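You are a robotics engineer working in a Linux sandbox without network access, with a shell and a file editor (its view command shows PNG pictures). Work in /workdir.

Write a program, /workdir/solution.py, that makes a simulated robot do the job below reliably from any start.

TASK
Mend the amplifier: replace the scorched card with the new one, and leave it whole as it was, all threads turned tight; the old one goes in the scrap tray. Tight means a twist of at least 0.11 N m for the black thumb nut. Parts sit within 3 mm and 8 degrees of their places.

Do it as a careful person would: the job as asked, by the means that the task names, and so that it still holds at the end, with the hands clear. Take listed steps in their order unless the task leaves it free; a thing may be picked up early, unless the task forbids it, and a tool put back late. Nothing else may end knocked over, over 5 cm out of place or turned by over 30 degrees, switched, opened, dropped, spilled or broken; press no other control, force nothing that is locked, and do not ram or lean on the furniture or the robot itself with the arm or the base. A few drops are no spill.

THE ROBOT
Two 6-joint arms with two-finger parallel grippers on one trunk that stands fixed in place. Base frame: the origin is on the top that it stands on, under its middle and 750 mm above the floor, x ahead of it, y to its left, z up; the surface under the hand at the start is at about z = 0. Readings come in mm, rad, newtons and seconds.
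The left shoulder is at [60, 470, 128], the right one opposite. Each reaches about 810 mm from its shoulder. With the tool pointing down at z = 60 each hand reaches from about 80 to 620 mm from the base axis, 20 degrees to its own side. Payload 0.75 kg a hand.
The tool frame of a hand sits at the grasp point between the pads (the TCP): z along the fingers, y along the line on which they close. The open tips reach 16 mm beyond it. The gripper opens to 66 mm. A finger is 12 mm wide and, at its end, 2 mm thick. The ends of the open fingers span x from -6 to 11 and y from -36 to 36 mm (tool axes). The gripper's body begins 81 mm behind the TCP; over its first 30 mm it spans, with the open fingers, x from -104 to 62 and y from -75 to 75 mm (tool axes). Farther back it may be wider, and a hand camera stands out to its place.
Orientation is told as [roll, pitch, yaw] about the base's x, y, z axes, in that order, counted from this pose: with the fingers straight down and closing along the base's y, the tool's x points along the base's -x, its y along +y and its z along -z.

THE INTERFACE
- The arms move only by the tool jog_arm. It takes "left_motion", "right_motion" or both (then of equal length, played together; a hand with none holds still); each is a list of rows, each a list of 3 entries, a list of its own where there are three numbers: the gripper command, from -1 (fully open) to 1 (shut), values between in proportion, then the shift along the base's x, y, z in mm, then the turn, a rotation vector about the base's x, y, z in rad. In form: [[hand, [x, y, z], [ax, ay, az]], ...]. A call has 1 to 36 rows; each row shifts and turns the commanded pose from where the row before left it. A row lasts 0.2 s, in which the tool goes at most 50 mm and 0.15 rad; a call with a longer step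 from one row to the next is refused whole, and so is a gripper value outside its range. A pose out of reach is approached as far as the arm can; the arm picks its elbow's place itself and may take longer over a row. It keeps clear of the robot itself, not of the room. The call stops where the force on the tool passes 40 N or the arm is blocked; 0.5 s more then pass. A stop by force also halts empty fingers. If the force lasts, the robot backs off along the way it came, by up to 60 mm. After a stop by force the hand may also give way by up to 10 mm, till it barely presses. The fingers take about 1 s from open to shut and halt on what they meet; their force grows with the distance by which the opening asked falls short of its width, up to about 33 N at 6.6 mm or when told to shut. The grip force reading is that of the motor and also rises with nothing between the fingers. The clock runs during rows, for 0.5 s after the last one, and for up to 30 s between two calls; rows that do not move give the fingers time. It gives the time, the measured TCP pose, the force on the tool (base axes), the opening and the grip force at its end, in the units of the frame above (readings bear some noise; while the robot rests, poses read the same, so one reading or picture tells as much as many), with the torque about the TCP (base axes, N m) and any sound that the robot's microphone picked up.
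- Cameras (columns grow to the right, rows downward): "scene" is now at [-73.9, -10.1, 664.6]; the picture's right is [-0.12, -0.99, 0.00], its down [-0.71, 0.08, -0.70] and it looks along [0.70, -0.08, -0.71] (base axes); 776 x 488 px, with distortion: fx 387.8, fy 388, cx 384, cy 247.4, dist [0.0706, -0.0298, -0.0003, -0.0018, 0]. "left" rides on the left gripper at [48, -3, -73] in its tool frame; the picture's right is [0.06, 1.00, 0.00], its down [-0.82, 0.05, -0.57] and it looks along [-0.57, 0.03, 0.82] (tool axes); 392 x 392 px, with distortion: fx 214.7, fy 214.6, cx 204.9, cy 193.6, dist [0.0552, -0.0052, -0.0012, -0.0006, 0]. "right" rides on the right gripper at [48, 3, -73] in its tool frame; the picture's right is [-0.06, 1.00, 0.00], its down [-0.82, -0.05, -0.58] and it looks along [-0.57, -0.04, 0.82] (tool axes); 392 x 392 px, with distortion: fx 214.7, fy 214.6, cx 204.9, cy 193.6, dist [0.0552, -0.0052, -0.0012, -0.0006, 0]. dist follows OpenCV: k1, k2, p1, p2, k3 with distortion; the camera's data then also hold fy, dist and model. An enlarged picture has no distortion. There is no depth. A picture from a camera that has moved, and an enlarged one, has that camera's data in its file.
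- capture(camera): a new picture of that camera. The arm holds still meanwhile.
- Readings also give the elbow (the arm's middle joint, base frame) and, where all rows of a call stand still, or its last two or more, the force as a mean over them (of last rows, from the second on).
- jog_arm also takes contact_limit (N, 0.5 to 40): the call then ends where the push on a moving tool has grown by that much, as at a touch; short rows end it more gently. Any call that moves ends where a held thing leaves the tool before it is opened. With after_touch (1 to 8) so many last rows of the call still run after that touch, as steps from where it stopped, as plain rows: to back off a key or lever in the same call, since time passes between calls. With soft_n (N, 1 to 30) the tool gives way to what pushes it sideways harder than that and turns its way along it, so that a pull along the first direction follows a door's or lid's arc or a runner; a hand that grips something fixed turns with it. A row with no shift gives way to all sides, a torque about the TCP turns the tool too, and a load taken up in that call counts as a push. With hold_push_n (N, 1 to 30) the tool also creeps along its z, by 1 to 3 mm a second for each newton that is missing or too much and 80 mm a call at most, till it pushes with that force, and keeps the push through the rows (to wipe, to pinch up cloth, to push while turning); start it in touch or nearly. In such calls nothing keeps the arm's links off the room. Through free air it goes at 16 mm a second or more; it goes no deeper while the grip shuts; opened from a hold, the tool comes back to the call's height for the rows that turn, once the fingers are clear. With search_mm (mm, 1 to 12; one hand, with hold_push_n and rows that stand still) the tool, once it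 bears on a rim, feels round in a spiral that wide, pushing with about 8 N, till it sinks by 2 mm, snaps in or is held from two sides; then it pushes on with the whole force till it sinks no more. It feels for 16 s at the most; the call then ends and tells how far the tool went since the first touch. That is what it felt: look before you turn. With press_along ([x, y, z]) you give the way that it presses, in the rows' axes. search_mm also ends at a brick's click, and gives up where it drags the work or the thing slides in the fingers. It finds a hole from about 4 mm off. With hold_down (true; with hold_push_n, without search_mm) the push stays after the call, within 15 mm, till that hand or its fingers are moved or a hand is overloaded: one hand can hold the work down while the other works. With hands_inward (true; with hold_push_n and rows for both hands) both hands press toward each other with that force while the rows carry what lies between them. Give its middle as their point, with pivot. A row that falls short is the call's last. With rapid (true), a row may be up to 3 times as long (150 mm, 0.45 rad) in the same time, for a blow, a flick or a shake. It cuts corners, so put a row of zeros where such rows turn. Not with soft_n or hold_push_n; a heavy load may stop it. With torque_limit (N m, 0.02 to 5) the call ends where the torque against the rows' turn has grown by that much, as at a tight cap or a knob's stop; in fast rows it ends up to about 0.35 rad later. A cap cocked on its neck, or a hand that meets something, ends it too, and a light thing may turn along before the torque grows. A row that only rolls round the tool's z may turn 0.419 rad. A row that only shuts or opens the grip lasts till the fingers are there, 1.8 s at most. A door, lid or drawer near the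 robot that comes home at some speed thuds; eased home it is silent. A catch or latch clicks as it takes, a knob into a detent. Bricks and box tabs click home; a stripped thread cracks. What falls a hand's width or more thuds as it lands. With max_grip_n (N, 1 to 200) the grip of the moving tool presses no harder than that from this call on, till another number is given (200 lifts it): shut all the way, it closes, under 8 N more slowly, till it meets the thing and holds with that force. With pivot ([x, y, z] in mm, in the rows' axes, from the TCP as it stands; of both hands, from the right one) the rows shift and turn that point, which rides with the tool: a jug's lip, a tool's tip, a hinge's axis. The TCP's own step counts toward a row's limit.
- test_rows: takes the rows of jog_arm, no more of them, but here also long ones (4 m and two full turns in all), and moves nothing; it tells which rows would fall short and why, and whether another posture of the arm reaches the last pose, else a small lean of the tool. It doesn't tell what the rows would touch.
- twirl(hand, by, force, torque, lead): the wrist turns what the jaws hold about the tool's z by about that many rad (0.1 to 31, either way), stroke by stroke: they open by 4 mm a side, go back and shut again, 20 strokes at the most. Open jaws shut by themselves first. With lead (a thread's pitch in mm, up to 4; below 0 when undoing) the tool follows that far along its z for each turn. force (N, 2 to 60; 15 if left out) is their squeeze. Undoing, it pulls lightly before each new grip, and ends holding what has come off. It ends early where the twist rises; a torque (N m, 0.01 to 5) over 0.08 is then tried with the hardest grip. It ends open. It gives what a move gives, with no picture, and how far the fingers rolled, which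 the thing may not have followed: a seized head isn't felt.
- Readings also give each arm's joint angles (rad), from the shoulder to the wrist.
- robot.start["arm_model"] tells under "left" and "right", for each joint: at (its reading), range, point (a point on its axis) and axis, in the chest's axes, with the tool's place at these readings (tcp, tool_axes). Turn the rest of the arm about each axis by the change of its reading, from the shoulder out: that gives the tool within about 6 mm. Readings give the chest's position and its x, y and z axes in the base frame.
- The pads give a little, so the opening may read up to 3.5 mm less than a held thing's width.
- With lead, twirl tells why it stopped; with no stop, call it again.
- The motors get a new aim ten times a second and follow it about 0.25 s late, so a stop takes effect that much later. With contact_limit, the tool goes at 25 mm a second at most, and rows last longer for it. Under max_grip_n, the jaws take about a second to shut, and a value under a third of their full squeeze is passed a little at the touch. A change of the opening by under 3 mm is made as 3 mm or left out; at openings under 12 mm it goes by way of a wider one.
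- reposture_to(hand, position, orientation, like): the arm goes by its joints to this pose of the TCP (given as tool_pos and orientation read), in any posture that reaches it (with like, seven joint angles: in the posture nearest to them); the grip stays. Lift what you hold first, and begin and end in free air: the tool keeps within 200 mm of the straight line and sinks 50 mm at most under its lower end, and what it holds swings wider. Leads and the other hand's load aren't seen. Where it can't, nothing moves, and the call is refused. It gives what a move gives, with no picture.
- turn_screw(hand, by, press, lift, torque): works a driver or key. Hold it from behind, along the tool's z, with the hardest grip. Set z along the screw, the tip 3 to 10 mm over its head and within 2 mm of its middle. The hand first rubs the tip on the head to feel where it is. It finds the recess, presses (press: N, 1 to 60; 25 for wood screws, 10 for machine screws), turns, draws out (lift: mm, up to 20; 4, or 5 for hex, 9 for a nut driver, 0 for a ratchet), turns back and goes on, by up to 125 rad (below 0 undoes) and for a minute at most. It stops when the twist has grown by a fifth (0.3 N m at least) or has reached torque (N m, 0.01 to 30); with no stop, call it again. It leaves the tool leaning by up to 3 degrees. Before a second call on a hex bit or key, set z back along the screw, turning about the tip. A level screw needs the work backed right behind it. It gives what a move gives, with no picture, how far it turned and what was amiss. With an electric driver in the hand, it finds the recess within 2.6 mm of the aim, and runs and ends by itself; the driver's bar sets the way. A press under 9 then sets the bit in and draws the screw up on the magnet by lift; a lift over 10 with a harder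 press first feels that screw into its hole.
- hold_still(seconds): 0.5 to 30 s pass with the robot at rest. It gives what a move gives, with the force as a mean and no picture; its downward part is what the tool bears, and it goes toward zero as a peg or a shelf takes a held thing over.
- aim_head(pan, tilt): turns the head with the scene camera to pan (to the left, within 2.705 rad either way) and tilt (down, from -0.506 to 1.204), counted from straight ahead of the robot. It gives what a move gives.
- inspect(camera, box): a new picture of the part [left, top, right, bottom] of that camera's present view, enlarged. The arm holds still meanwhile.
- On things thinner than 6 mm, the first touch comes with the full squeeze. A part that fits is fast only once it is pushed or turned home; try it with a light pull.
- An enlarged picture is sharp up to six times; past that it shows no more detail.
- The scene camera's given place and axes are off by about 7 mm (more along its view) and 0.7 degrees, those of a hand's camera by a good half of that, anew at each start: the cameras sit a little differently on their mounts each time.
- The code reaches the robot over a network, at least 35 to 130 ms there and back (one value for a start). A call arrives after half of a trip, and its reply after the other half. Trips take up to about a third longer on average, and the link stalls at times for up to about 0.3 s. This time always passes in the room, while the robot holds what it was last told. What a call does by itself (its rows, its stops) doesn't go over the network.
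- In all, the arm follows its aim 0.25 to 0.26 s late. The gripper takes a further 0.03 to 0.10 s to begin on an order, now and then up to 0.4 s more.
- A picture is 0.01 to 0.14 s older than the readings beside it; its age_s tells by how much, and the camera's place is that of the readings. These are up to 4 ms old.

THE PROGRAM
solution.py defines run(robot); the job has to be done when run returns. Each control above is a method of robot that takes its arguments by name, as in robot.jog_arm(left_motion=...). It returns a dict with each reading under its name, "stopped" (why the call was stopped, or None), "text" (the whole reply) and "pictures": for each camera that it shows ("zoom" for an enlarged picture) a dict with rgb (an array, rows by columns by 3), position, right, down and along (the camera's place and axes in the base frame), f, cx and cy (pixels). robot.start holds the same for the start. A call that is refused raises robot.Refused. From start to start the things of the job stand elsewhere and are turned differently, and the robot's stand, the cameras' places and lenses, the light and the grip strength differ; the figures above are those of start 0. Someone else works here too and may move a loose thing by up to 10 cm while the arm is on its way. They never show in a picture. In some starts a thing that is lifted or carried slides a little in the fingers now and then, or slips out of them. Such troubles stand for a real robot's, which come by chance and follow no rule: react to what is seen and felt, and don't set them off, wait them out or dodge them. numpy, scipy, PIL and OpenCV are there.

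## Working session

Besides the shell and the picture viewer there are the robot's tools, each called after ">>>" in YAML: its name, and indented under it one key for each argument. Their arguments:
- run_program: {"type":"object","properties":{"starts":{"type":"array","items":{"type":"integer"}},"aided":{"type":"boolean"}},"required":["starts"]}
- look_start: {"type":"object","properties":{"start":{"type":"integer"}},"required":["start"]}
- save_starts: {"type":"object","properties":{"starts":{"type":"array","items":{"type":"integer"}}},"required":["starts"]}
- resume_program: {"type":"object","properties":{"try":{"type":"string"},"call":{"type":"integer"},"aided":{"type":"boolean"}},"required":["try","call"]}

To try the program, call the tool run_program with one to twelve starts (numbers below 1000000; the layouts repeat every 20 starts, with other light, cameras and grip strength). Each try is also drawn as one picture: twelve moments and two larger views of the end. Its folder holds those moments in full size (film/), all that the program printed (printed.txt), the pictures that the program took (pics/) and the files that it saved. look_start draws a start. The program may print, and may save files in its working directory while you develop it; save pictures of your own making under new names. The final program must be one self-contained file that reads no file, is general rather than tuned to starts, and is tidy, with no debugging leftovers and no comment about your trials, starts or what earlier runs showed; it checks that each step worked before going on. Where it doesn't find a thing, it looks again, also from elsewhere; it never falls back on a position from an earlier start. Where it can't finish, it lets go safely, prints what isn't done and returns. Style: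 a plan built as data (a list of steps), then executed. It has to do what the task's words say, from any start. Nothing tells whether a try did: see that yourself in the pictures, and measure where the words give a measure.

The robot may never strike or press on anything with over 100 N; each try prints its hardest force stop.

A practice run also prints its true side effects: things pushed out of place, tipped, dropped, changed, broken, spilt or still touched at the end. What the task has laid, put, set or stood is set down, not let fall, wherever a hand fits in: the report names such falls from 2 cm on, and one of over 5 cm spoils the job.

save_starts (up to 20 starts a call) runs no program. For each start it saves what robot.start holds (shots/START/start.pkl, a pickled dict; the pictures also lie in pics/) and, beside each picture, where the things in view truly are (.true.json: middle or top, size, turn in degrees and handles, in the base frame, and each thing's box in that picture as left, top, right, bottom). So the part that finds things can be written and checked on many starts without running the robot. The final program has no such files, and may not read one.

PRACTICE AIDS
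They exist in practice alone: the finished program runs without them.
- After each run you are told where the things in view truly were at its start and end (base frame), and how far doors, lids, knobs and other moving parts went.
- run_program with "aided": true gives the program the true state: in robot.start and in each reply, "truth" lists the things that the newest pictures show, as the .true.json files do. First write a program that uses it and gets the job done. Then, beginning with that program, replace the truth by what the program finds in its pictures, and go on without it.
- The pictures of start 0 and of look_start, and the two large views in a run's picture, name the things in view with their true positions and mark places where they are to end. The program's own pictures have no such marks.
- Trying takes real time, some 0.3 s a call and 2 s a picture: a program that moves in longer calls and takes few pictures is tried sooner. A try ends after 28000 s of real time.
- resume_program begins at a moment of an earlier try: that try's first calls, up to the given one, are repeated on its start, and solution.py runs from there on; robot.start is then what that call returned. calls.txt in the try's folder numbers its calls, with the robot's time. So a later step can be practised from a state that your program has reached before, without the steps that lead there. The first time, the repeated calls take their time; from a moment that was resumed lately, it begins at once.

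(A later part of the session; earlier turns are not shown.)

```bash
cd /workdir && cat > solution.py <<'EOF'
import numpy as np, cv2, json
def proj(cam,p):
    d=np.array(p,float)-cam['position']
    x,y,z=d@cam['right'],d@cam['down'],d@cam['along']
    return cam['cx']+cam['f']*x/z, cam['cy']+cam['f']*y/z
def run(robot):
    th={t['name']:t for t in robot.start['truth']}
    r=robot.jog_arm(left_motion=[[-1,[-15,40,0],[0,0,0]]]*6,right_motion=[[-1,[-15,-45,0],[0,0,0]]]*6)
    print(r['truth'])
    r=robot.capture(camera='scene')
    print(r['truth'])
    cam=r['pictures']['scene']
    u,v=proj(cam,th['amplifier leaflet']['centre'])
    b=[int(u-100),int(v-70),int(u+100),int(v+70)]
    r=robot.inspect(camera='scene',box=b)
    print(r['text'],{k:(v if k!='rgb' else v.shape) for k,v in r['pictures']['zoom'].items()})
    w,h=b[2]-b[0],b[3]-b[1]
    for i in range(2):
        for j in range(2):
            robot.inspect(camera='scene',box=[b[0]+i*w//2-5,b[1]+j*h//2-5,b[0]+(i+1)*w//2+5,b[1]+(j+1)*h//2+5])
    for p,s in ((th['new card']['centre'],35),(th['bench amplifier']['centre'],70),((390,200,10),35)):
        u,v=proj(cam,p)
        r=robot.inspect(camera='scene',box=[int(u-s),int(v-s),int(u+s),int(v+s)])
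        print({k:(v if k!='rgb' else v.shape) for k,v in r['pictures']['zoom'].items()})
EOF
```

```text
(no output)
```

>>> run_program:
  starts: [5]
  aided: true

```text
start 5: the program ran to its end; ended at 2 s after 10 calls; force stops 0; side effects: none; picture: runs/003_start5/film.png
truly, at the start (base frame, mm): amplifier lid middle [340.0, 20.0, 76.0], turned -90.0 degrees; new card middle [315.0, 237.0, 14.0], turned -171.0 degrees; black thumb nut middle [289.0, 101.0, 73.0], turned -90.0 degrees; black thumb nut middle [391.0, 101.0, 73.0], turned -90.0 degrees; black thumb nut middle [289.0, -61.0, 73.0], turned -90.0 degrees; black thumb nut middle [391.0, -61.0, 73.0], turned -90.0 degrees; scrap top [390.0, -250.0, 9.0], turned -90.0 degrees; bench amplifier middle [335.0, 20.0, 40.0], turned -90.0 degrees; scrap tray middle [390.0, -250.0, 16.0], turned -90.0 degrees; repair tray middle [330.0, 20.0, 7.0], turned -90.0 degrees; amplifier leaflet middle [597.0, -117.0, 133.0], turned -86.0 degrees; team t-shirt middle [602.0, 262.0, 44.0], its own corners (two of the hem, then the upper outer ends) [[509.0, 255.0, 3.0], [612.0, 281.0, 2.0], [521.0, 138.0, 12.0], [534.0, 322.0, 1.0]], the middle of its top edge [711.0, 231.0, 4.0], 12% lying open
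truly, at the end (base frame, mm): amplifier lid middle [340.0, 20.0, 76.0], turned -90.0 degrees; new card middle [315.0, 237.0, 14.0], turned -171.0 degrees; black thumb nut middle [289.0, 101.0, 73.0], turned -90.0 degrees; black thumb nut middle [391.0, 101.0, 73.0], turned -90.0 degrees; black thumb nut middle [289.0, -61.0, 73.0], turned -90.0 degrees; black thumb nut middle [391.0, -61.0, 73.0], turned -90.0 degrees; scrap top [390.0, -250.0, 9.0], turned -90.0 degrees; scrap tray middle [390.0, -250.0, 16.0], turned -90.0 degrees; bench amplifier middle [335.0, 20.0, 40.0], turned -90.0 degrees; team t-shirt middle [602.0, 262.0, 44.0], its own corners (two of the hem, then the upper outer ends) [[509.0, 255.0, 3.0], [612.0, 281.0, 2.0], [521.0, 138.0, 12.0], [534.0, 322.0, 1.0]], the middle of its top edge [711.0, 231.0, 4.0], 12% lying open; repair tray middle [330.0, 20.0, 7.0], turned -90.0 degrees
0, 'tilt': 90, 'foot_top_z': [5.0, 23.0]}, {'name': 'black thumb nut', 'centre': [289.0, 101.0, 73.0], 'size': [22.0, 22.0, 14.0], 'yaw': -90.0, 'tilt': 0, 'foot_top_z': [66.0, 80.0]}, {'name': 'black thumb nut', 'centre': [391.0, 101.0, 73.0], 'size': [22.0, 22.0, 14.0], 'yaw': -90.0, 'tilt': 0, 'foot_top_z': [66.0, 80.0]}, {'name': 'black thumb nut', 'centre': [289.0, -61.0, 73.0], 'size': [22.0, 22.0, 14.0], 'yaw': -90.0, 'tilt': 0, 'foot_top_z': [66.0, 80.0]}, {'name': 'black thumb nut', 'centre': [391.0, -61.0, 73.0], 'size': [22.0, 22.0, 14.0], 'yaw': -90.0, 'tilt': 0, 'foot_top_z': [66.0, 80.0]}, {'name': 'scrap', 'top': [390.0, -250.0, 9.0], 'size': [124.0, 94.0], 'yaw': -90.0}, {'name': 'scrap tray', 'centre': [390.0, -250.0, 16.0], 'size': [130.0, 100.0, 22.0], 'yaw': -90.0, 'tilt': 0, 'foot_top_z': [5.0, 27.0]}, {'name': 'bench amplifier', 'centre': [335.0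, 20.0, 40.0], 'size': [190.0, 141.0, 69.0], 'yaw': -90.0, 'tilt': 0, 'foot_top_z': [5.0, 74.0]}, {'name': 'team t-shirt', 'centre': [602.0, 262.0, 44.0], 'corners': [[535.0, 118.0, 7.0], [710.0, 191.0, 10.0], [665.0, 338.0, 61.0], [513.0, 333.0, 3.0]], 'top_z': 145.0, 'own_corners': [[509.0, 255.0, 3.0], [612.0, 281.0, 2.0], [521.0, 138.0, 12.0], [534.0, 322.0, 1.0]], 'lies_open': 0.12, 'neck': [711.0, 231.0, 4.0]}, {'name': 'repair tray', 'centre': [330.0, 20.0, 7.0], 'size': [840.0, 280.0, 13.0], 'yaw': -90.0, 'tilt': 0, 'foot_top_z': [0.0, 13.0]}]
3.52 times; it has an f, cx and cy of its own {'position': array([-76.4,  -9.4, 660.5]), 'right': array([-0.1113, -0.9938,  0.    ]), 'down': array([-0.7406,  0.0829, -0.6668]), 'along': array([ 0.6626, -0.0742, -0.7453]), 'f': 1166.6, 'cx': 345.8, 'cy': 457.1, 'age_s': 0.08, 'rgb': (487, 776, 3)}
{'position': array([-76.4,  -9.4, 660.5]), 'right': array([-0.1113, -0.9938,  0.    ]), 'down': array([-0.7406,  0.0829, -0.6668]), 'along': array([ 0.6626, -0.0742, -0.7453]), 'f': 2334.5, 'cx': 1308.4, 'cy': -267.0, 'age_s': 0.087, 'rgb': (487, 776, 3)}
{'position': array([-76.4,  -9.4, 660.5]), 'right': array([-0.1113, -0.9938,  0.    ]), 'down': array([-0.7406,  0.0829, -0.6668]), 'along': array([ 0.6626, -0.0742, -0.7453]), 'f': 1163.9, 'cx': 505.7, 'cy': 71.3, 'age_s': 0.101, 'rgb': (487, 776, 3)}
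{'position': array([-76.4,  -9.4, 660.5]), 'right': array([-0.1113, -0.9938,  0.    ]), 'down': array([-0.7406,  0.0829, -0.6668]), 'along': array([ 0.6626, -0.0742, -0.7453]), 'f': 2326.5, 'cx': 1156.9, 'cy': -66.5, 'age_s': 0.104, 'rgb': (487, 776, 3)}
```

```bash
cd /workdir; ls runs/003_start5/pics; head -c 600 runs/003_start5/printed.txt
```

```text
000_left.json
000_left.png
000_right.json
000_right.png
000_scene.json
000_scene.png
002_scene.json
002_scene.png
003_zoom.json
003_zoom.png
004_zoom.json
004_zoom.png
005_zoom.json
005_zoom.png
006_zoom.json
006_zoom.png
007_zoom.json
007_zoom.png
008_zoom.json
008_zoom.png
009_zoom.json
009_zoom.png
010_zoom.json
010_zoom.png
[{'name': 'amplifier lid', 'centre': [340.0, 20.0, 76.0], 'size': [190.0, 130.0, 25.0], 'yaw': -90.0, 'tilt': 0, 'foot_top_z': [63.0, 88.0]}, {'name': 'new card', 'centre': [315.0, 237.0, 14.0], 'size': [66.0, 18.0, 38.0], 'yaw': -171.0, 'tilt': 90, 'foot_top_z': [5.0, 23.0]}, {'name': 'black thumb nut', 'centre': [289.0, 101.0, 73.0], 'size': [22.0, 22.0, 14.0], 'yaw': -90.0, 'tilt': 0, 'foot_top_z': [66.0, 80.0]}, {'name': 'black thumb nut', 'centre': [391.0, 101.0, 73.0], 'size': [22.0, 22.0, 14.0], 'yaw': -90.0, 'tilt': 0, 'foot_top_z': [66.0, 80.0]}, {'name': 'black thumb nut', 'centre': 
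```

View /workdir/runs/003_start5/pics/003_zoom.png

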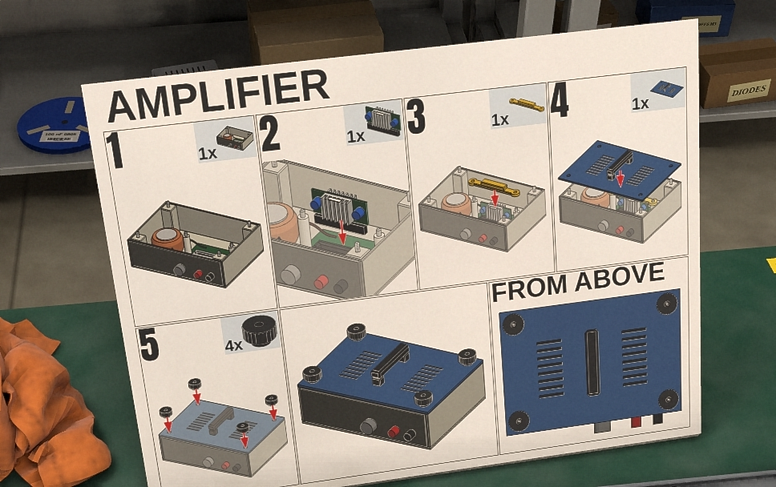

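View /workdir/runs/003_start5/pics/004_zoom.png

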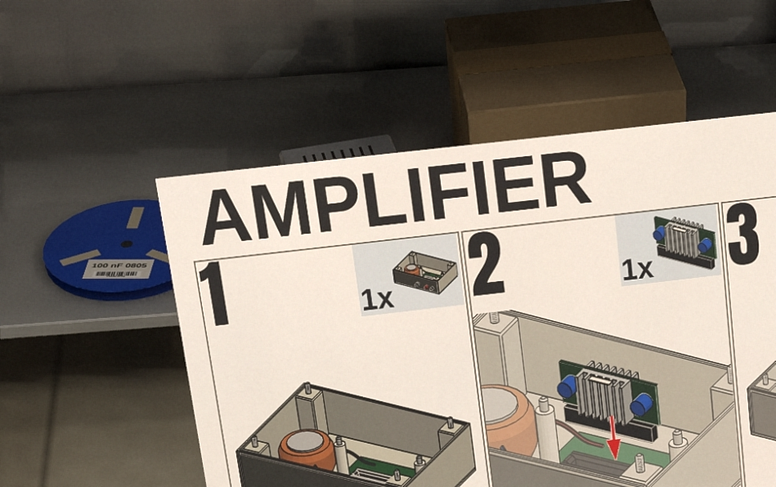

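View /workdir/runs/003_start5/pics/006_zoom.png

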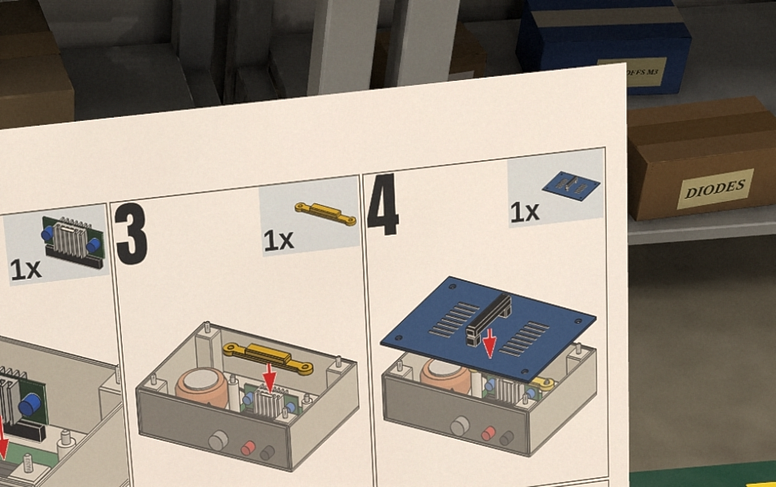

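View /workdir/runs/003_start5/pics/008_zoom.png

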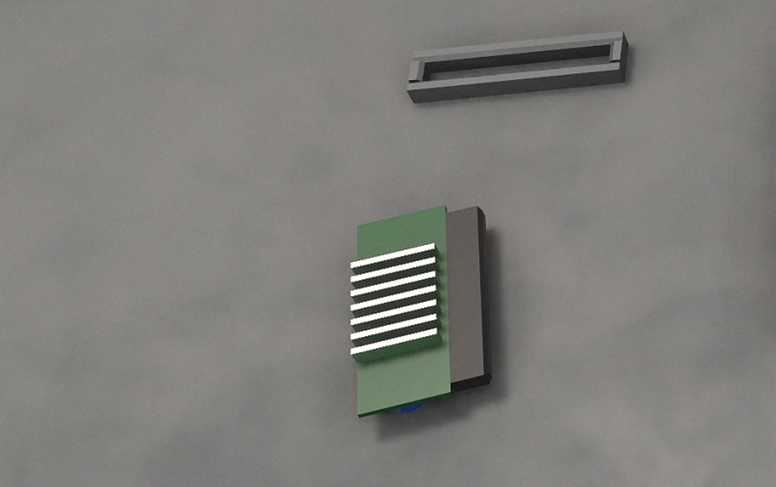

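View /workdir/runs/003_start5/pics/009_zoom.png

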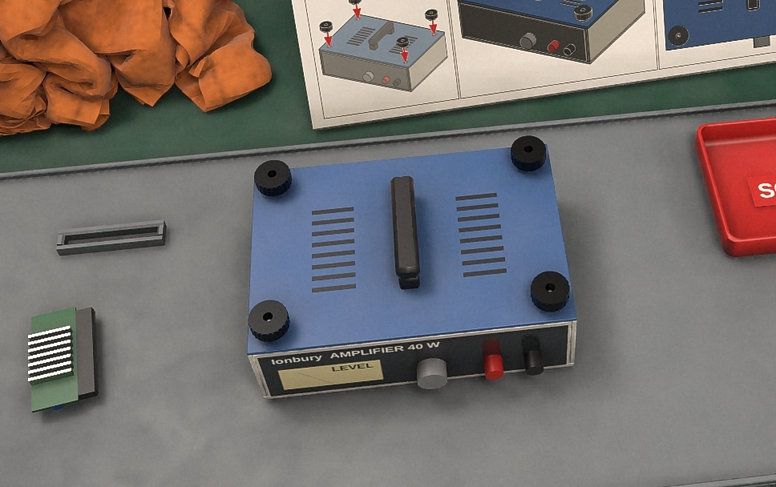

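View /workdir/runs/003_start5/pics/010_zoom.png

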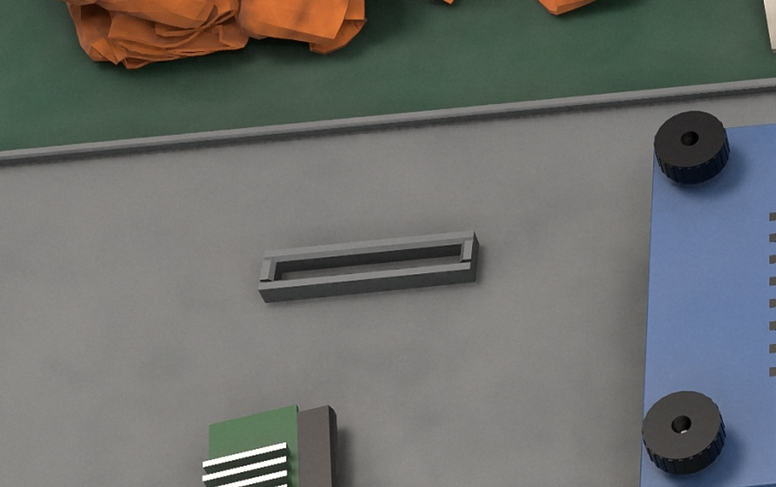

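```bash
cd /workdir
python3 -c "
import cv2, numpy as np, json
ims=[]
for s in range(20):
    im=cv2.imread(f'shots/{s}/pics/000_scene.png')
    t=[t for t in json.load(open(f'shots/{s}/pics/000_scene.true.json'))['things'] if t['name']=='new card'][0]
    b=t['box']; u,v=(b[0]+b[2])//2,(b[1]+b[3])//2
    c=cv2.resize(im[v-35:v+35,u-35:u+35],None,fx=4,fy=4,interpolation=cv2.INTER_CUBIC)
    cv2.putText(c,f'{s} yaw {t[\"yaw\"]}',(5,20),0,0.6,(0,255,255),2)
    ims.append(c)
cv2.imwrite('tmp/cards.png',np.vstack([np.hstack(ims[i:i+5]) for i in range(0,20,5)]))
"

```

```text
(no output)
```

View /workdir/tmp/cards.png

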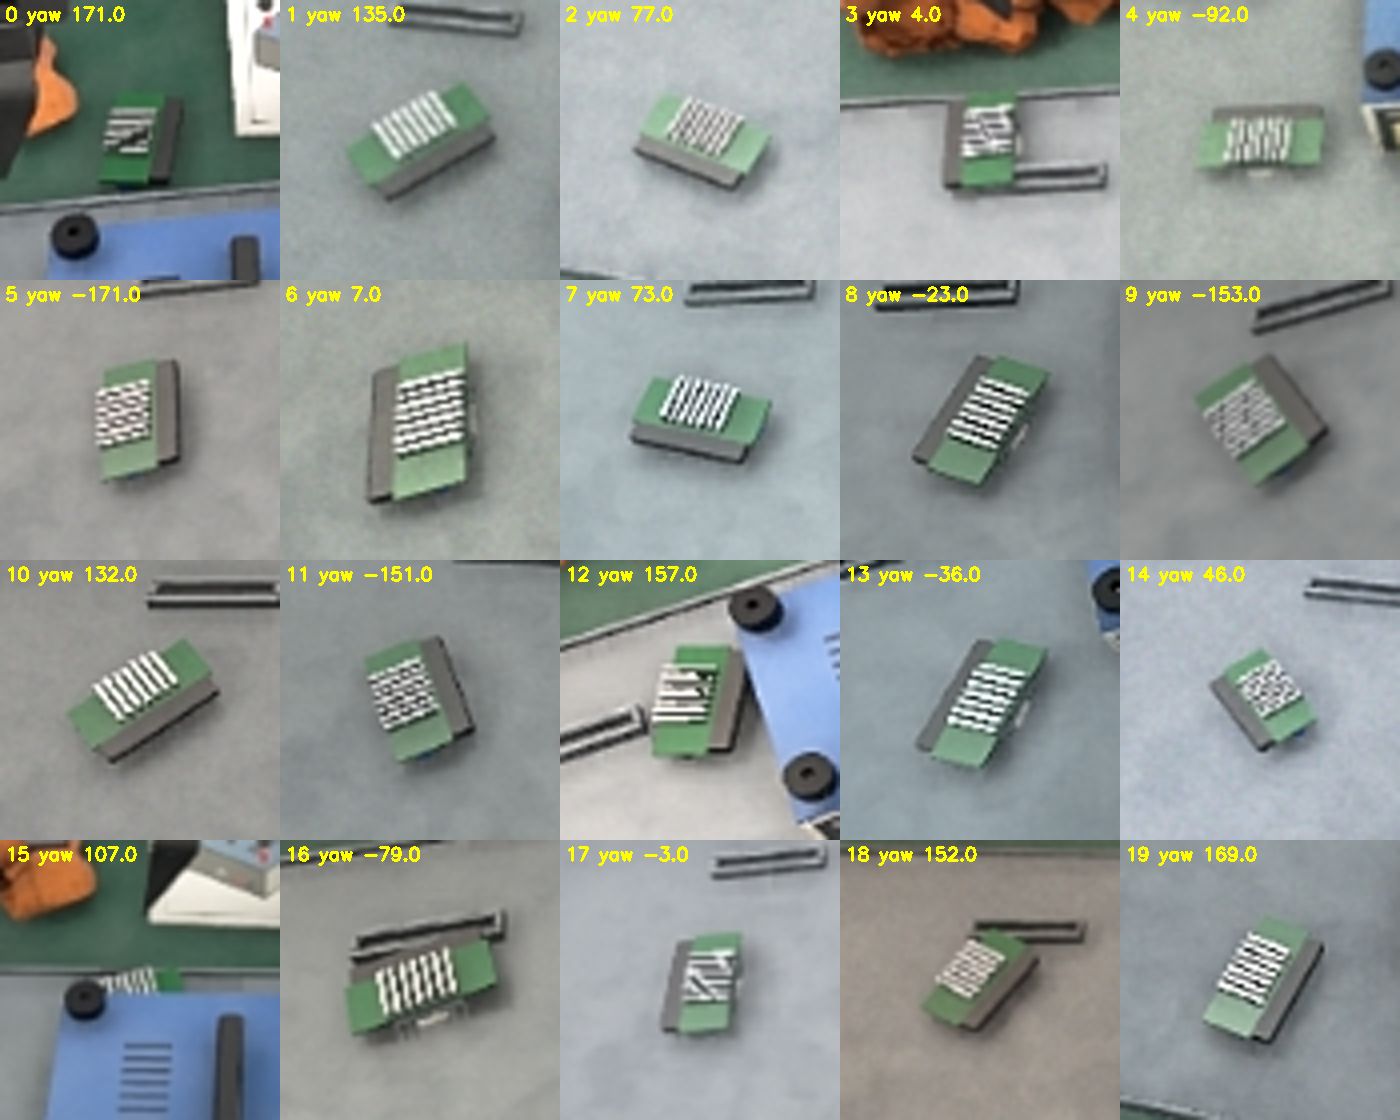

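```bash
cd /workdir && mkdir -p dev && cat > dev/base.py <<'EOF'
import numpy as np, cv2, pickle
from scipy.spatial.transform import Rotation as Rot
R0=np.diag([-1.,1.,-1.])
def rpy(r,p,y): return Rot.from_euler('xyz',[r,p,y]).as_matrix()@R0
class Dev:
    def __init__(s,robot):
        s.robot=robot; s.r=robot.start; s.log=[]; s.grip={'left':-1,'right':-1}; s.n=0
    def pose(s,h): return np.array(s.r[h+'_tool_pos']), rpy(*s.r[h+'_orientation'])
    def call(s,name,**kw):
        r=getattr(s.robot,name)(**kw); s.n+=1
        if 'time_s' in r: s.r=r
        s.log.append((s.n,name,kw,{k:v for k,v in r.items()},{k:v for k,v in s.r.items() if k not in('pictures','truth','text','arm_model')}))
        return r
    def step(s,h,d,w=(0,0,0),speed=30,**kw):
        d=np.array(d,float); w=np.array(w,float)
        n=int(max(1,np.ceil(np.linalg.norm(d)/speed),np.ceil(np.linalg.norm(w)/0.14)))
        rows=[[s.grip[h],list(d/n),list(w/n)]]*n
        return s.call('jog_arm',**{h+'_motion':rows},**kw)
    def goto(s,h,p,R,it=2,verbose=True,**kw):
        for i in range(it):
            q,Q=s.pose(h)
            r=s.step(h,np.array(p)-q,Rot.from_matrix(R@Q.T).as_rotvec(),**kw)
            q,Q=s.pose(h)
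            if verbose: print(s.n,h,'err',np.round(q-p,1),np.round(np.degrees(Rot.from_matrix(Q@R.T).as_rotvec()),1),'F',r[h+'_force'],r['stopped'])
    def setgrip(s,h,g,**kw):
        s.grip[h]=g
        return s.call('jog_arm',**{h+'_motion':[[g,[0,0,0],[0,0,0]]]},**kw)
    def save(s):
        pickle.dump((s.robot.start,s.log),open('log.pkl','wb'))
EOF
cat > dev/e1.py <<'EOF'
def run(robot):
    D=Dev(robot)
    try:
        y0=[t for t in robot.start['truth'] if t['name']=='amplifier lid'][0]['centre'][1]
        D.step('right',[-50,-150,0])
        h='left'
        for p,o in (((340,y0+81,170),(0,0,0)),((289,y0+81,120),(0,0,0)),((391,y0+81,120),(0,0,0)),((391,y0+81,120),(0,0,-0.8)),((391,y0+81,120),(0,0,-1.57)),((391,y0+81,120),(0,0,0.8)),((340,y0+20,130),(0,0,0)),((340,y0,130),(-0.35,0,0))):
            D.goto(h,p,rpy(*o),it=3)
            D.call('capture',camera=h)
        r=D.call('inspect',camera=h,box=[130,120,280,270])
        print({k:(v if k!='rgb' else v.shape) for k,v in r['pictures']['zoom'].items()})
        D.goto(h,(300,y0+300,100),rpy(0,0,0),it=1)
        for g in (-1,-0.3,0.3,1):
            r=D.setgrip(h,g); print(g,r['left_finger_gap'],r['left_grip_force'],r['time_s'])
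            D.call('capture',camera=h)
        D.call('inspect',camera=h,box=[150,120,260,230])
        u=D.call('inspect',camera='scene',box=[100,150,350,330])
    finally:
        D.save()
EOF
cat dev/base.py dev/e1.py > solution.py
```

```text
(no output)
```

>>> run_program:
  starts: [5]
  aided: true

```text
start 5: the program ran to its end; ended at 36 s after 45 calls; force stops 0; side effects: none; picture: runs/004_start5/film.png
truly, at the start (base frame, mm): amplifier lid middle [340.0, 20.0, 76.0], turned -90.0 degrees; new card middle [315.0, 237.0, 14.0], turned -171.0 degrees; black thumb nut middle [289.0, 101.0, 73.0], turned -90.0 degrees; black thumb nut middle [391.0, 101.0, 73.0], turned -90.0 degrees; black thumb nut middle [289.0, -61.0, 73.0], turned -90.0 degrees; black thumb nut middle [391.0, -61.0, 73.0], turned -90.0 degrees; scrap top [390.0, -250.0, 9.0], turned -90.0 degrees; bench amplifier middle [335.0, 20.0, 40.0], turned -90.0 degrees; scrap tray middle [390.0, -250.0, 16.0], turned -90.0 degrees; repair tray middle [330.0, 20.0, 7.0], turned -90.0 degrees; amplifier leaflet middle [597.0, -117.0, 133.0], turned -86.0 degrees; team t-shirt middle [602.0, 262.0, 44.0], its own corners (two of the hem, then the upper outer ends) [[509.0, 255.0, 3.0], [612.0, 281.0, 2.0], [521.0, 138.0, 12.0], [534.0, 322.0, 1.0]], the middle of its top edge [711.0, 231.0, 4.0], 12% lying open
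truly, at the end (base frame, mm): amplifier lid middle [340.0, 20.0, 76.0], turned -90.0 degrees; new card middle [315.0, 237.0, 14.0], turned -171.0 degrees; black thumb nut middle [289.0, 101.0, 73.0], turned -90.0 degrees; black thumb nut middle [391.0, 101.0, 73.0], turned -90.0 degrees; black thumb nut middle [289.0, -61.0, 73.0], turned -90.0 degrees; black thumb nut middle [391.0, -61.0, 73.0], turned -90.0 degrees; scrap top [390.0, -250.0, 9.0], turned -90.0 degrees; scrap tray middle [390.0, -250.0, 16.0], turned -90.0 degrees; bench amplifier middle [335.0, 20.0, 40.0], turned -90.0 degrees; team t-shirt middle [602.0, 262.0, 44.0], its own corners (two of the hem, then the upper outer ends) [[509.0, 255.0, 3.0], [612.0, 281.0, 2.0], [521.0, 138.0, 12.0], [534.0, 322.0, 1.0]], the middle of its top edge [711.0, 231.0, 4.0], 12% lying open; repair tray middle [330.0, 20.0, 7.0], turned -90.0 degrees; amplifier leaflet middle [597.0, -117.0, 133.0], turned -86.0 degrees
2 left err [-0.8  3.8  0.5] [ 0.   0.1 -0.1] F [-2.3, 5.1, -0.8] None
3 left err [ 0.5  1.2 -1.3] [0. 0. 0.] F [-6.5, 9.2, -4.2] None
4 left err [-0.2 -0.7  0.4] [0. 0. 0.] F [-7.1, 9.5, -3.7] None
6 left err [ 0.6 -3.  -4.3] [0.6 0.3 0.1] F [6.1, -9.7, -0.2] None
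7 left err [-0.4 -0.3 -0.4] [ 0.  -0.2  0.1] F [5.8, -10.9, -0.7] None
8 left err [-0.5 -0.2 -0.3] [ 0.  -0.2  0.1] F [5.5, -8.0, -0.2] None
10 left err [-2.4  1.5  4.7] [-0.5 -0.1 -0.1] F [-8.2, 9.1, -2.1] None
11 left err [-0.7 -1.   0.8] [-0.1  0.3 -0.1] F [-9.6, 9.7, -2.5] None
12 left err [ 1.  -0.5  0.6] [-0.  -0.1 -0.3] F [-2.3, 1.6, 0.1] None
14 left err [-0.8  0.1 -0.2] [-0.4  0.9  0.5] F [-7.2, 7.0, -1.1] None
15 left err [ 2.9  0.7 -1. ] [-0.2 -0.   0.1] F [3.7, -4.0, 2.7] None
16 left err [ 2.8  0.9 -1.3] [-0.1 -0.1  0.1] F [5.2, -5.7, 1.8] None
18 left err [-2.1  1.3 -1.7] [0.2 1.1 0.6] F [1.9, -2.2, 0.3] None
19 left err [-1.1  0.3 -1.7] [ 0.3  0.4 -0.1] F [-0.6, 1.7, -1.0] None
20 left err [ 0.5 -0.5 -1.7] [ 0.1 -0.1 -0.2] F [3.2, -1.9, -0.5] None
22 left err [-1.4 -1.1  6.4] [ 3.2  1.1 -1.1] F [-10.0, 10.7, -2.5] None
23 left err [-0.1 -3.4 -9.2] [0.7 0.5 0. ] F [9.8, -12.1, 0.8] None
24 left err [ 0.8 -0.1 -0.4] [-0.1 -0.1  0.3] F [10.1, -11.4, 1.3] None
26 left err [1.  4.6 7.8] [-1.1  0.8  0.8] F [-5.8, 7.8, -1.7] None
27 left err [0.8 1.3 1.6] [-0.1  0.4 -0.1] F [-7.5, 11.3, -1.7] None
28 left err [ 0.5 -1.   0.8] [-0.2 -0.1 -0.4] F [-4.5, 9.0, -1.1] None
30 left err [ -2.4  -3.  -11.4] [ 1.4  0.4 -0.1] F [8.1, -11.6, 0.0] None
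31 left err [-0.9 -1.1  0.2] [-0.5  0.1 -0.1] F [7.5, -12.0, 1.1] None
32 left err [-0.6 -0.6  0.1] [-0.3  0.  -0.1] F [5.3, -7.7, -1.2] None
{'position': array([292. ,  41.7, 200.6]), 'right': array([-0.0579,  0.9361, -0.3468]), 'down': array([0.8188, 0.2433, 0.52  ]), 'along': array([ 0.5712, -0.254 , -0.7806]), 'f': 564.4, 'cx': 195.5, 'cy': 192.1, 'age_s': 0.088, 'rgb': (392, 392, 3)}
35 left err [ 1.2 -1.8 12.6] [-1.1 -0.3  0.2] F [7.2, -4.0, -0.3] None
-1 66.0 0.1 32.2
-0.3 42.9 0.0 33.4
0.3 23.1 0.1 34.5
1 0.0 25.6 35.7
```

```bash
cd /workdir && cat > dev/mont.py <<'EOF'
import sys, cv2, numpy as np, glob, os
def mont(files,out,cols=4,h=392):
    ims=[]
    for f in files:
        im=cv2.imread(f) if isinstance(f,str) else f
        im=cv2.resize(im,(int(im.shape[1]*h/im.shape[0]),h),interpolation=cv2.INTER_AREA if im.shape[0]>h else cv2.INTER_CUBIC)
        if isinstance(f,str): cv2.putText(im,os.path.basename(f)[:-4],(4,16),0,0.5,(0,255,255),1)
        ims.append(im)
    rows=[np.hstack(ims[i:i+cols]) for i in range(0,len(ims),cols)]
    W=max(r.shape[1] for r in rows)
    cv2.imwrite(out,np.vstack([np.pad(r,((0,0),(0,W-r.shape[1]),(0,0))) for r in rows]))
if __name__=='__main__':
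    run=glob.glob('/workdir/runs/%s_*'%sys.argv[1])[0]
    cols=int(sys.argv[2]); h=int(sys.argv[3])
    files=[glob.glob('%s/pics/%03d_*.png'%(run,int(n)))[0] for n in sys.argv[4:]]
    mont(files,'/workdir/tmp/m.png',cols,h)
EOF
ls runs/004_start5 runs/004_start5/pics | grep -v json; python3 dev/mont.py 004 4 392 5 9 13 17 21 25 29 33 37 39 41 43
```

```text
runs/004_start5:
calls.txt
film
film.png
log.pkl
pics
printed.txt
solution.py

runs/004_start5/pics:
000_left.png
000_right.png
000_scene.png
005_left.png
010_left.png
014_left.png
019_left.png
023_left.png
028_left.png
032_left.png
037_left.png
038_zoom.png
042_left.png
044_left.png
046_left.png
048_left.png
049_zoom.png
050_zoom.pngTraceback (most recent call last):
  File "/workdir/dev/mont.py", line 15, in <module>
    files=[glob.glob('%s/pics/%03d_*.png'%(run,int(n)))[0] for n in sys.argv[4:]]
           ~~~~~~~~~~~~~~~~~~~~~~~~~~~~~~~~~~~~~~~~~~~~^^^
IndexError: list index out of range
```

View /workdir/tmp/m.png

```text
The path /workdir/tmp/m.png does not exist. Please provide a valid path.
```

```bash
cd /workdir && python3 dev/mont.py 004 4 392 5 10 14 19 23 28 32 37 42 44 46 48; head -20 runs/004_start5/calls.txt
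```

```text
1 1.8 s jog_arm
2 3.1 s jog_arm
3 3.8 s jog_arm
4 4.6 s jog_arm
5 4.6 s capture
6 5.8 s jog_arm
7 6.6 s jog_arm
8 7.3 s jog_arm
9 7.4 s capture
10 8.7 s jog_arm
11 9.5 s jog_arm
12 10.3 s jog_arm
13 10.3 s capture
14 12.1 s jog_arm
15 12.9 s jog_arm
16 13.6 s jog_arm
17 13.7 s capture
18 15.5 s jog_arm
19 16.2 s jog_arm
20 17.0 s jog_arm
```

View /workdir/tmp/m.png

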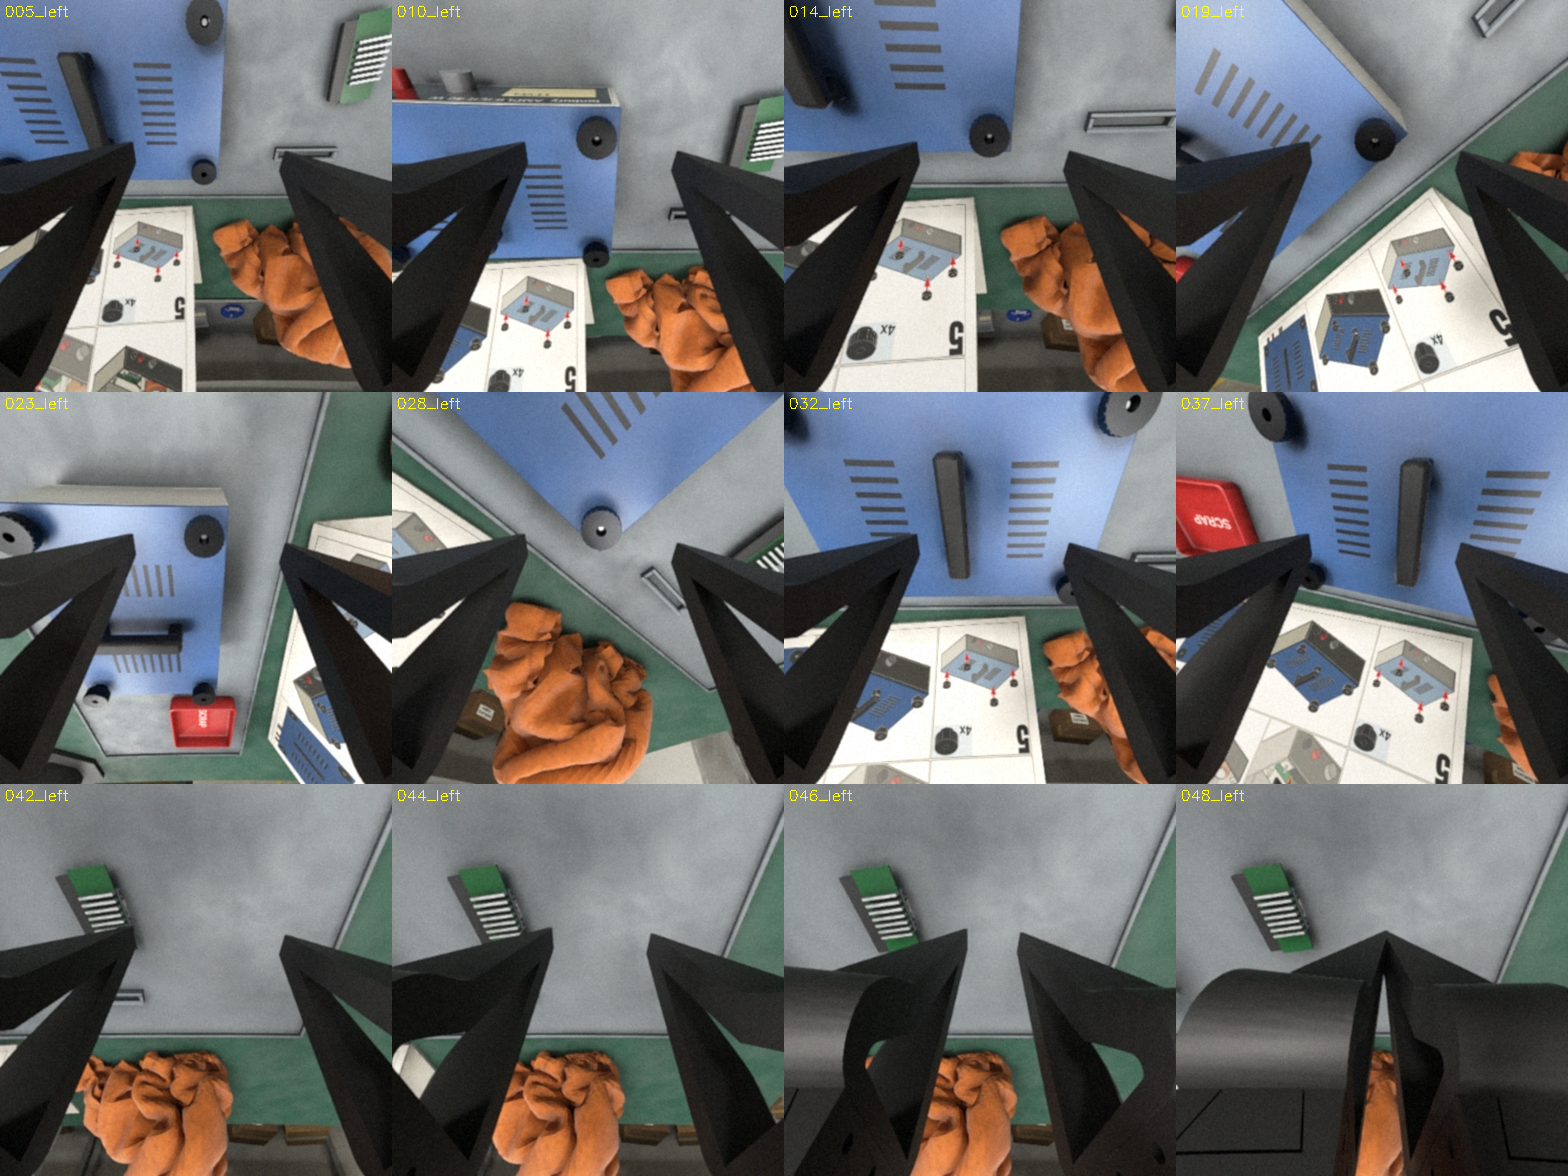

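```bash
cd /workdir && python3 dev/mont.py 004 3 480 38 49 50
```

```text
(no output)
```

View /workdir/tmp/m.png

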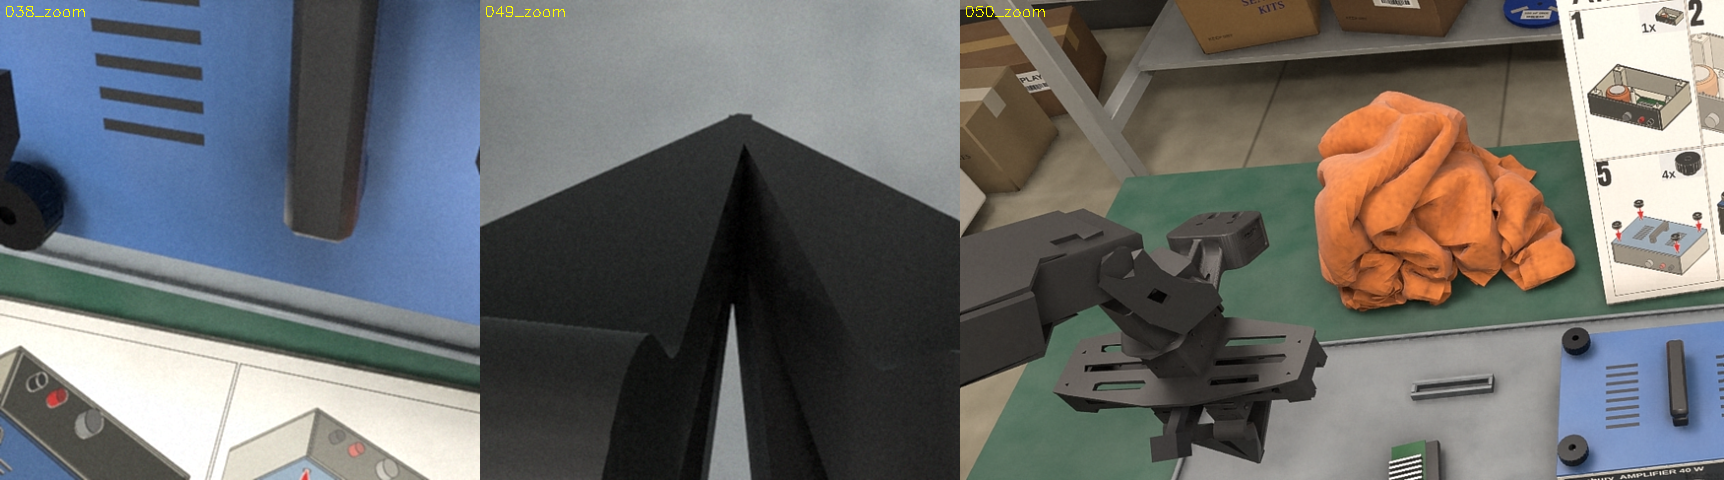

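View /workdir/runs/004_start5/film.png

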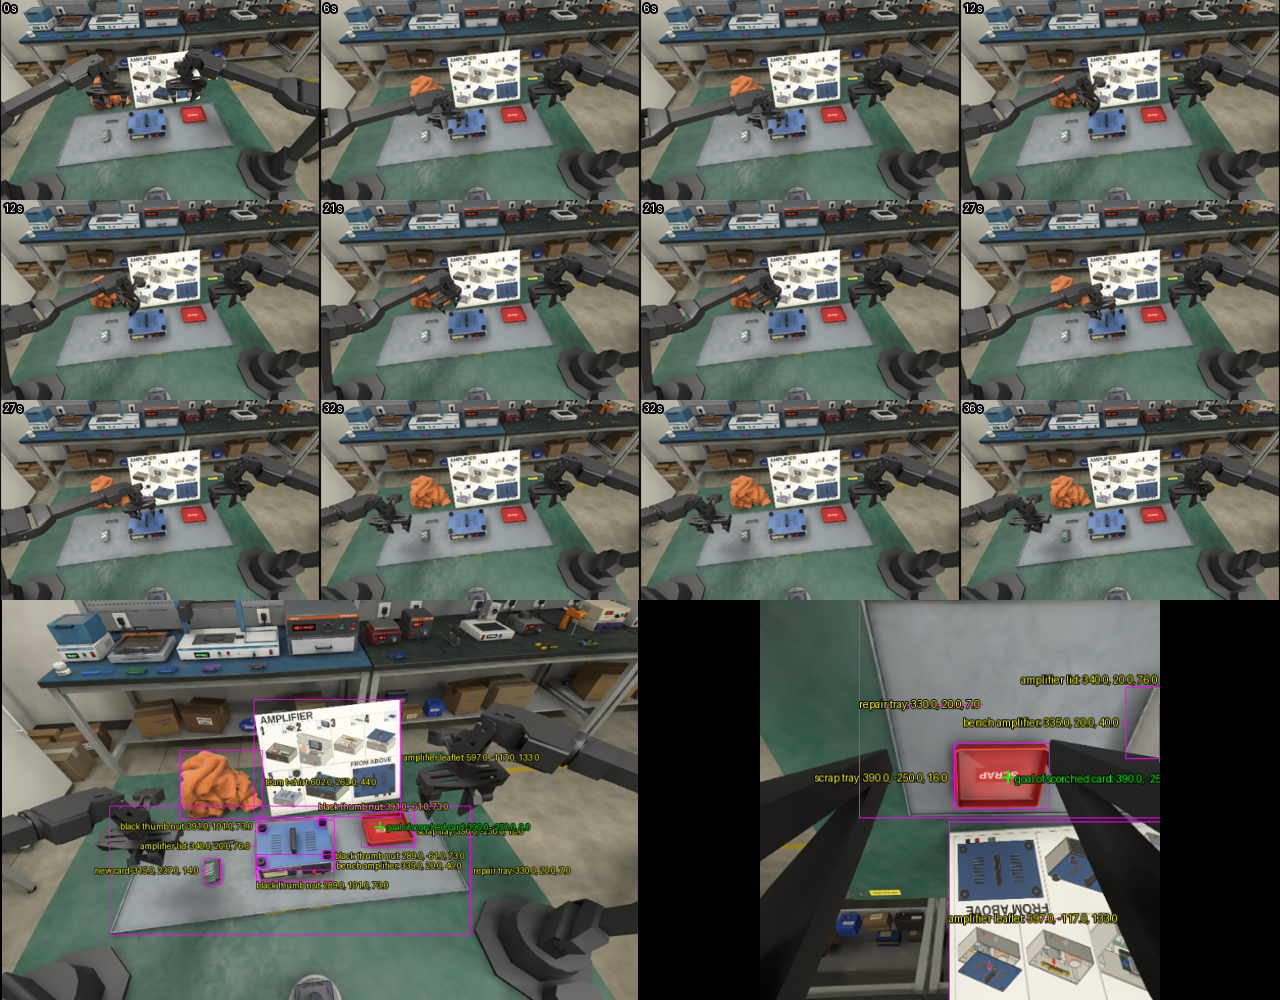

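```bash
cd /workdir && cat > dev/an.py <<'EOF'
import numpy as np, cv2, pickle, json, glob
from scipy.spatial.transform import Rotation as Rot
from scipy.optimize import least_squares
np.set_printoptions(precision=2,suppress=True,linewidth=150)
def loadpic(path):
    c=json.load(open(path[:-4]+'.json')); c={k:(np.array(v) if isinstance(v,list) else v) for k,v in c.items()}
    c['rgb']=cv2.imread(path)[:,:,::-1].copy(); return c
def KD(c): return np.array([[c['f'],0,c['cx']],[0,c.get('fy',c['f']),c['cy']],[0,0,1.]]), np.array(c.get('dist',np.zeros(5)),float)
def pose(c):
    R=np.stack([c['right'],c['down'],c['along']],1); return Rot.from_matrix(R).as_matrix(), np.array(c['position'],float)
def project(c,P,Rt=None):
    R,t=Rt or pose(c); K,D=KD(c)
    return cv2.projectPoints(((np.array(P,float).reshape(-1,3)-t)@R),np.zeros(3),np.zeros(3),K,D)[0][:,0]
def rays(c,uv,Rt=None):
    R,t=Rt or pose(c); K,D=KD(c)
    n=cv2.undistortPoints(np.array(uv,float).reshape(-1,1,2),K,D)[:,0]
    return np.c_[n,np.ones(len(n))]@R.T
def onplane(c,uv,z,Rt=None):
    R,t=Rt or pose(c); d=rays(c,uv,(R,t)); return t+d*((z-t[2])/d[:,2])[:,None]
def pnp(c,P,uv,Rt=None):
    R,t=Rt or pose(c)
    f=lambda x:(project(c,P,(Rot.from_rotvec(x[:3]).as_matrix()@R,t+x[3:]))-np.array(uv)).ravel()
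    s=least_squares(f,np.zeros(6)); x=s.x
    return (Rot.from_rotvec(x[:3]).as_matrix()@R,t+x[3:]),np.sqrt(np.mean(s.fun**2))
def rectify(c,x0,x1,y0,y1,z,s=4,Rt=None):
    X,Y=np.meshgrid(np.arange(x1,x0,-1/s),np.arange(y1,y0,-1/s),indexing='ij')
    uv=project(c,np.c_[X.ravel(),Y.ravel(),np.full(X.size,z)],Rt).reshape(*X.shape,2).astype(np.float32)
    return cv2.remap(c['rgb'],uv[...,0],uv[...,1],cv2.INTER_CUBIC)
def grid(im,x1,y1,s,step=10):
    im=im.copy()
    for x in range(int(np.floor(x1/step))*step,int(x1-im.shape[0]/s),-step):
        r=int(round((x1-x)*s)); cv2.line(im,(0,r),(8,r),(255,255,0),1); cv2.putText(im,str(x),(10,r+4),0,0.35,(255,255,0),1)
    for y in range(int(np.floor(y1/step))*step,int(y1-im.shape[1]/s),-step):
        r=int(round((y1-y)*s)); cv2.line(im,(r,0),(r,8),(255,255,0),1); cv2.putText(im,str(y),(r-10,20),0,0.35,(255,255,0),1)
    return im
def save(name,rgb): cv2.imwrite('/workdir/tmp/'+name+'.png',np.ascontiguousarray(rgb[:,:,::-1]))
def loadlog(n):
    return pickle.load(open(glob.glob('/workdir/runs/%03d_*/log.pkl'%n)[0],'rb'))
EOF
cat > tmp/a1.py <<'EOF'
import sys; sys.path.insert(0,'/workdir/dev')
from an import *
c=loadpic('runs/003_start5/pics/009_zoom.png')
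im=c['rgb'].astype(float)
# blue mask outline -> lines
b=cv2.GaussianBlur(im[...,2]-im[...,0],(0,0),1)
m=(b>25).astype(np.uint8)
n,l,st,_=cv2.connectedComponentsWithStats(m); k=1+np.argmax(st[1:,4])
cnt=max(cv2.findContours((l==k).astype(np.uint8),cv2.RETR_EXTERNAL,cv2.CHAIN_APPROX_NONE)[0],key=len)[:,0]
P=onplane(c,cnt,66); print(cv2.minAreaRect(P[:,:2].astype(np.float32)))
save('r',grid(rectify(c,255,425,-100,140,66,5),425,140,5))
EOF
python3 tmp/a1.py
```

```text
((321.4171142578125, 6.118499755859375), (129.82627868652344, 189.0088348388672), 0.43244659900665283)
```

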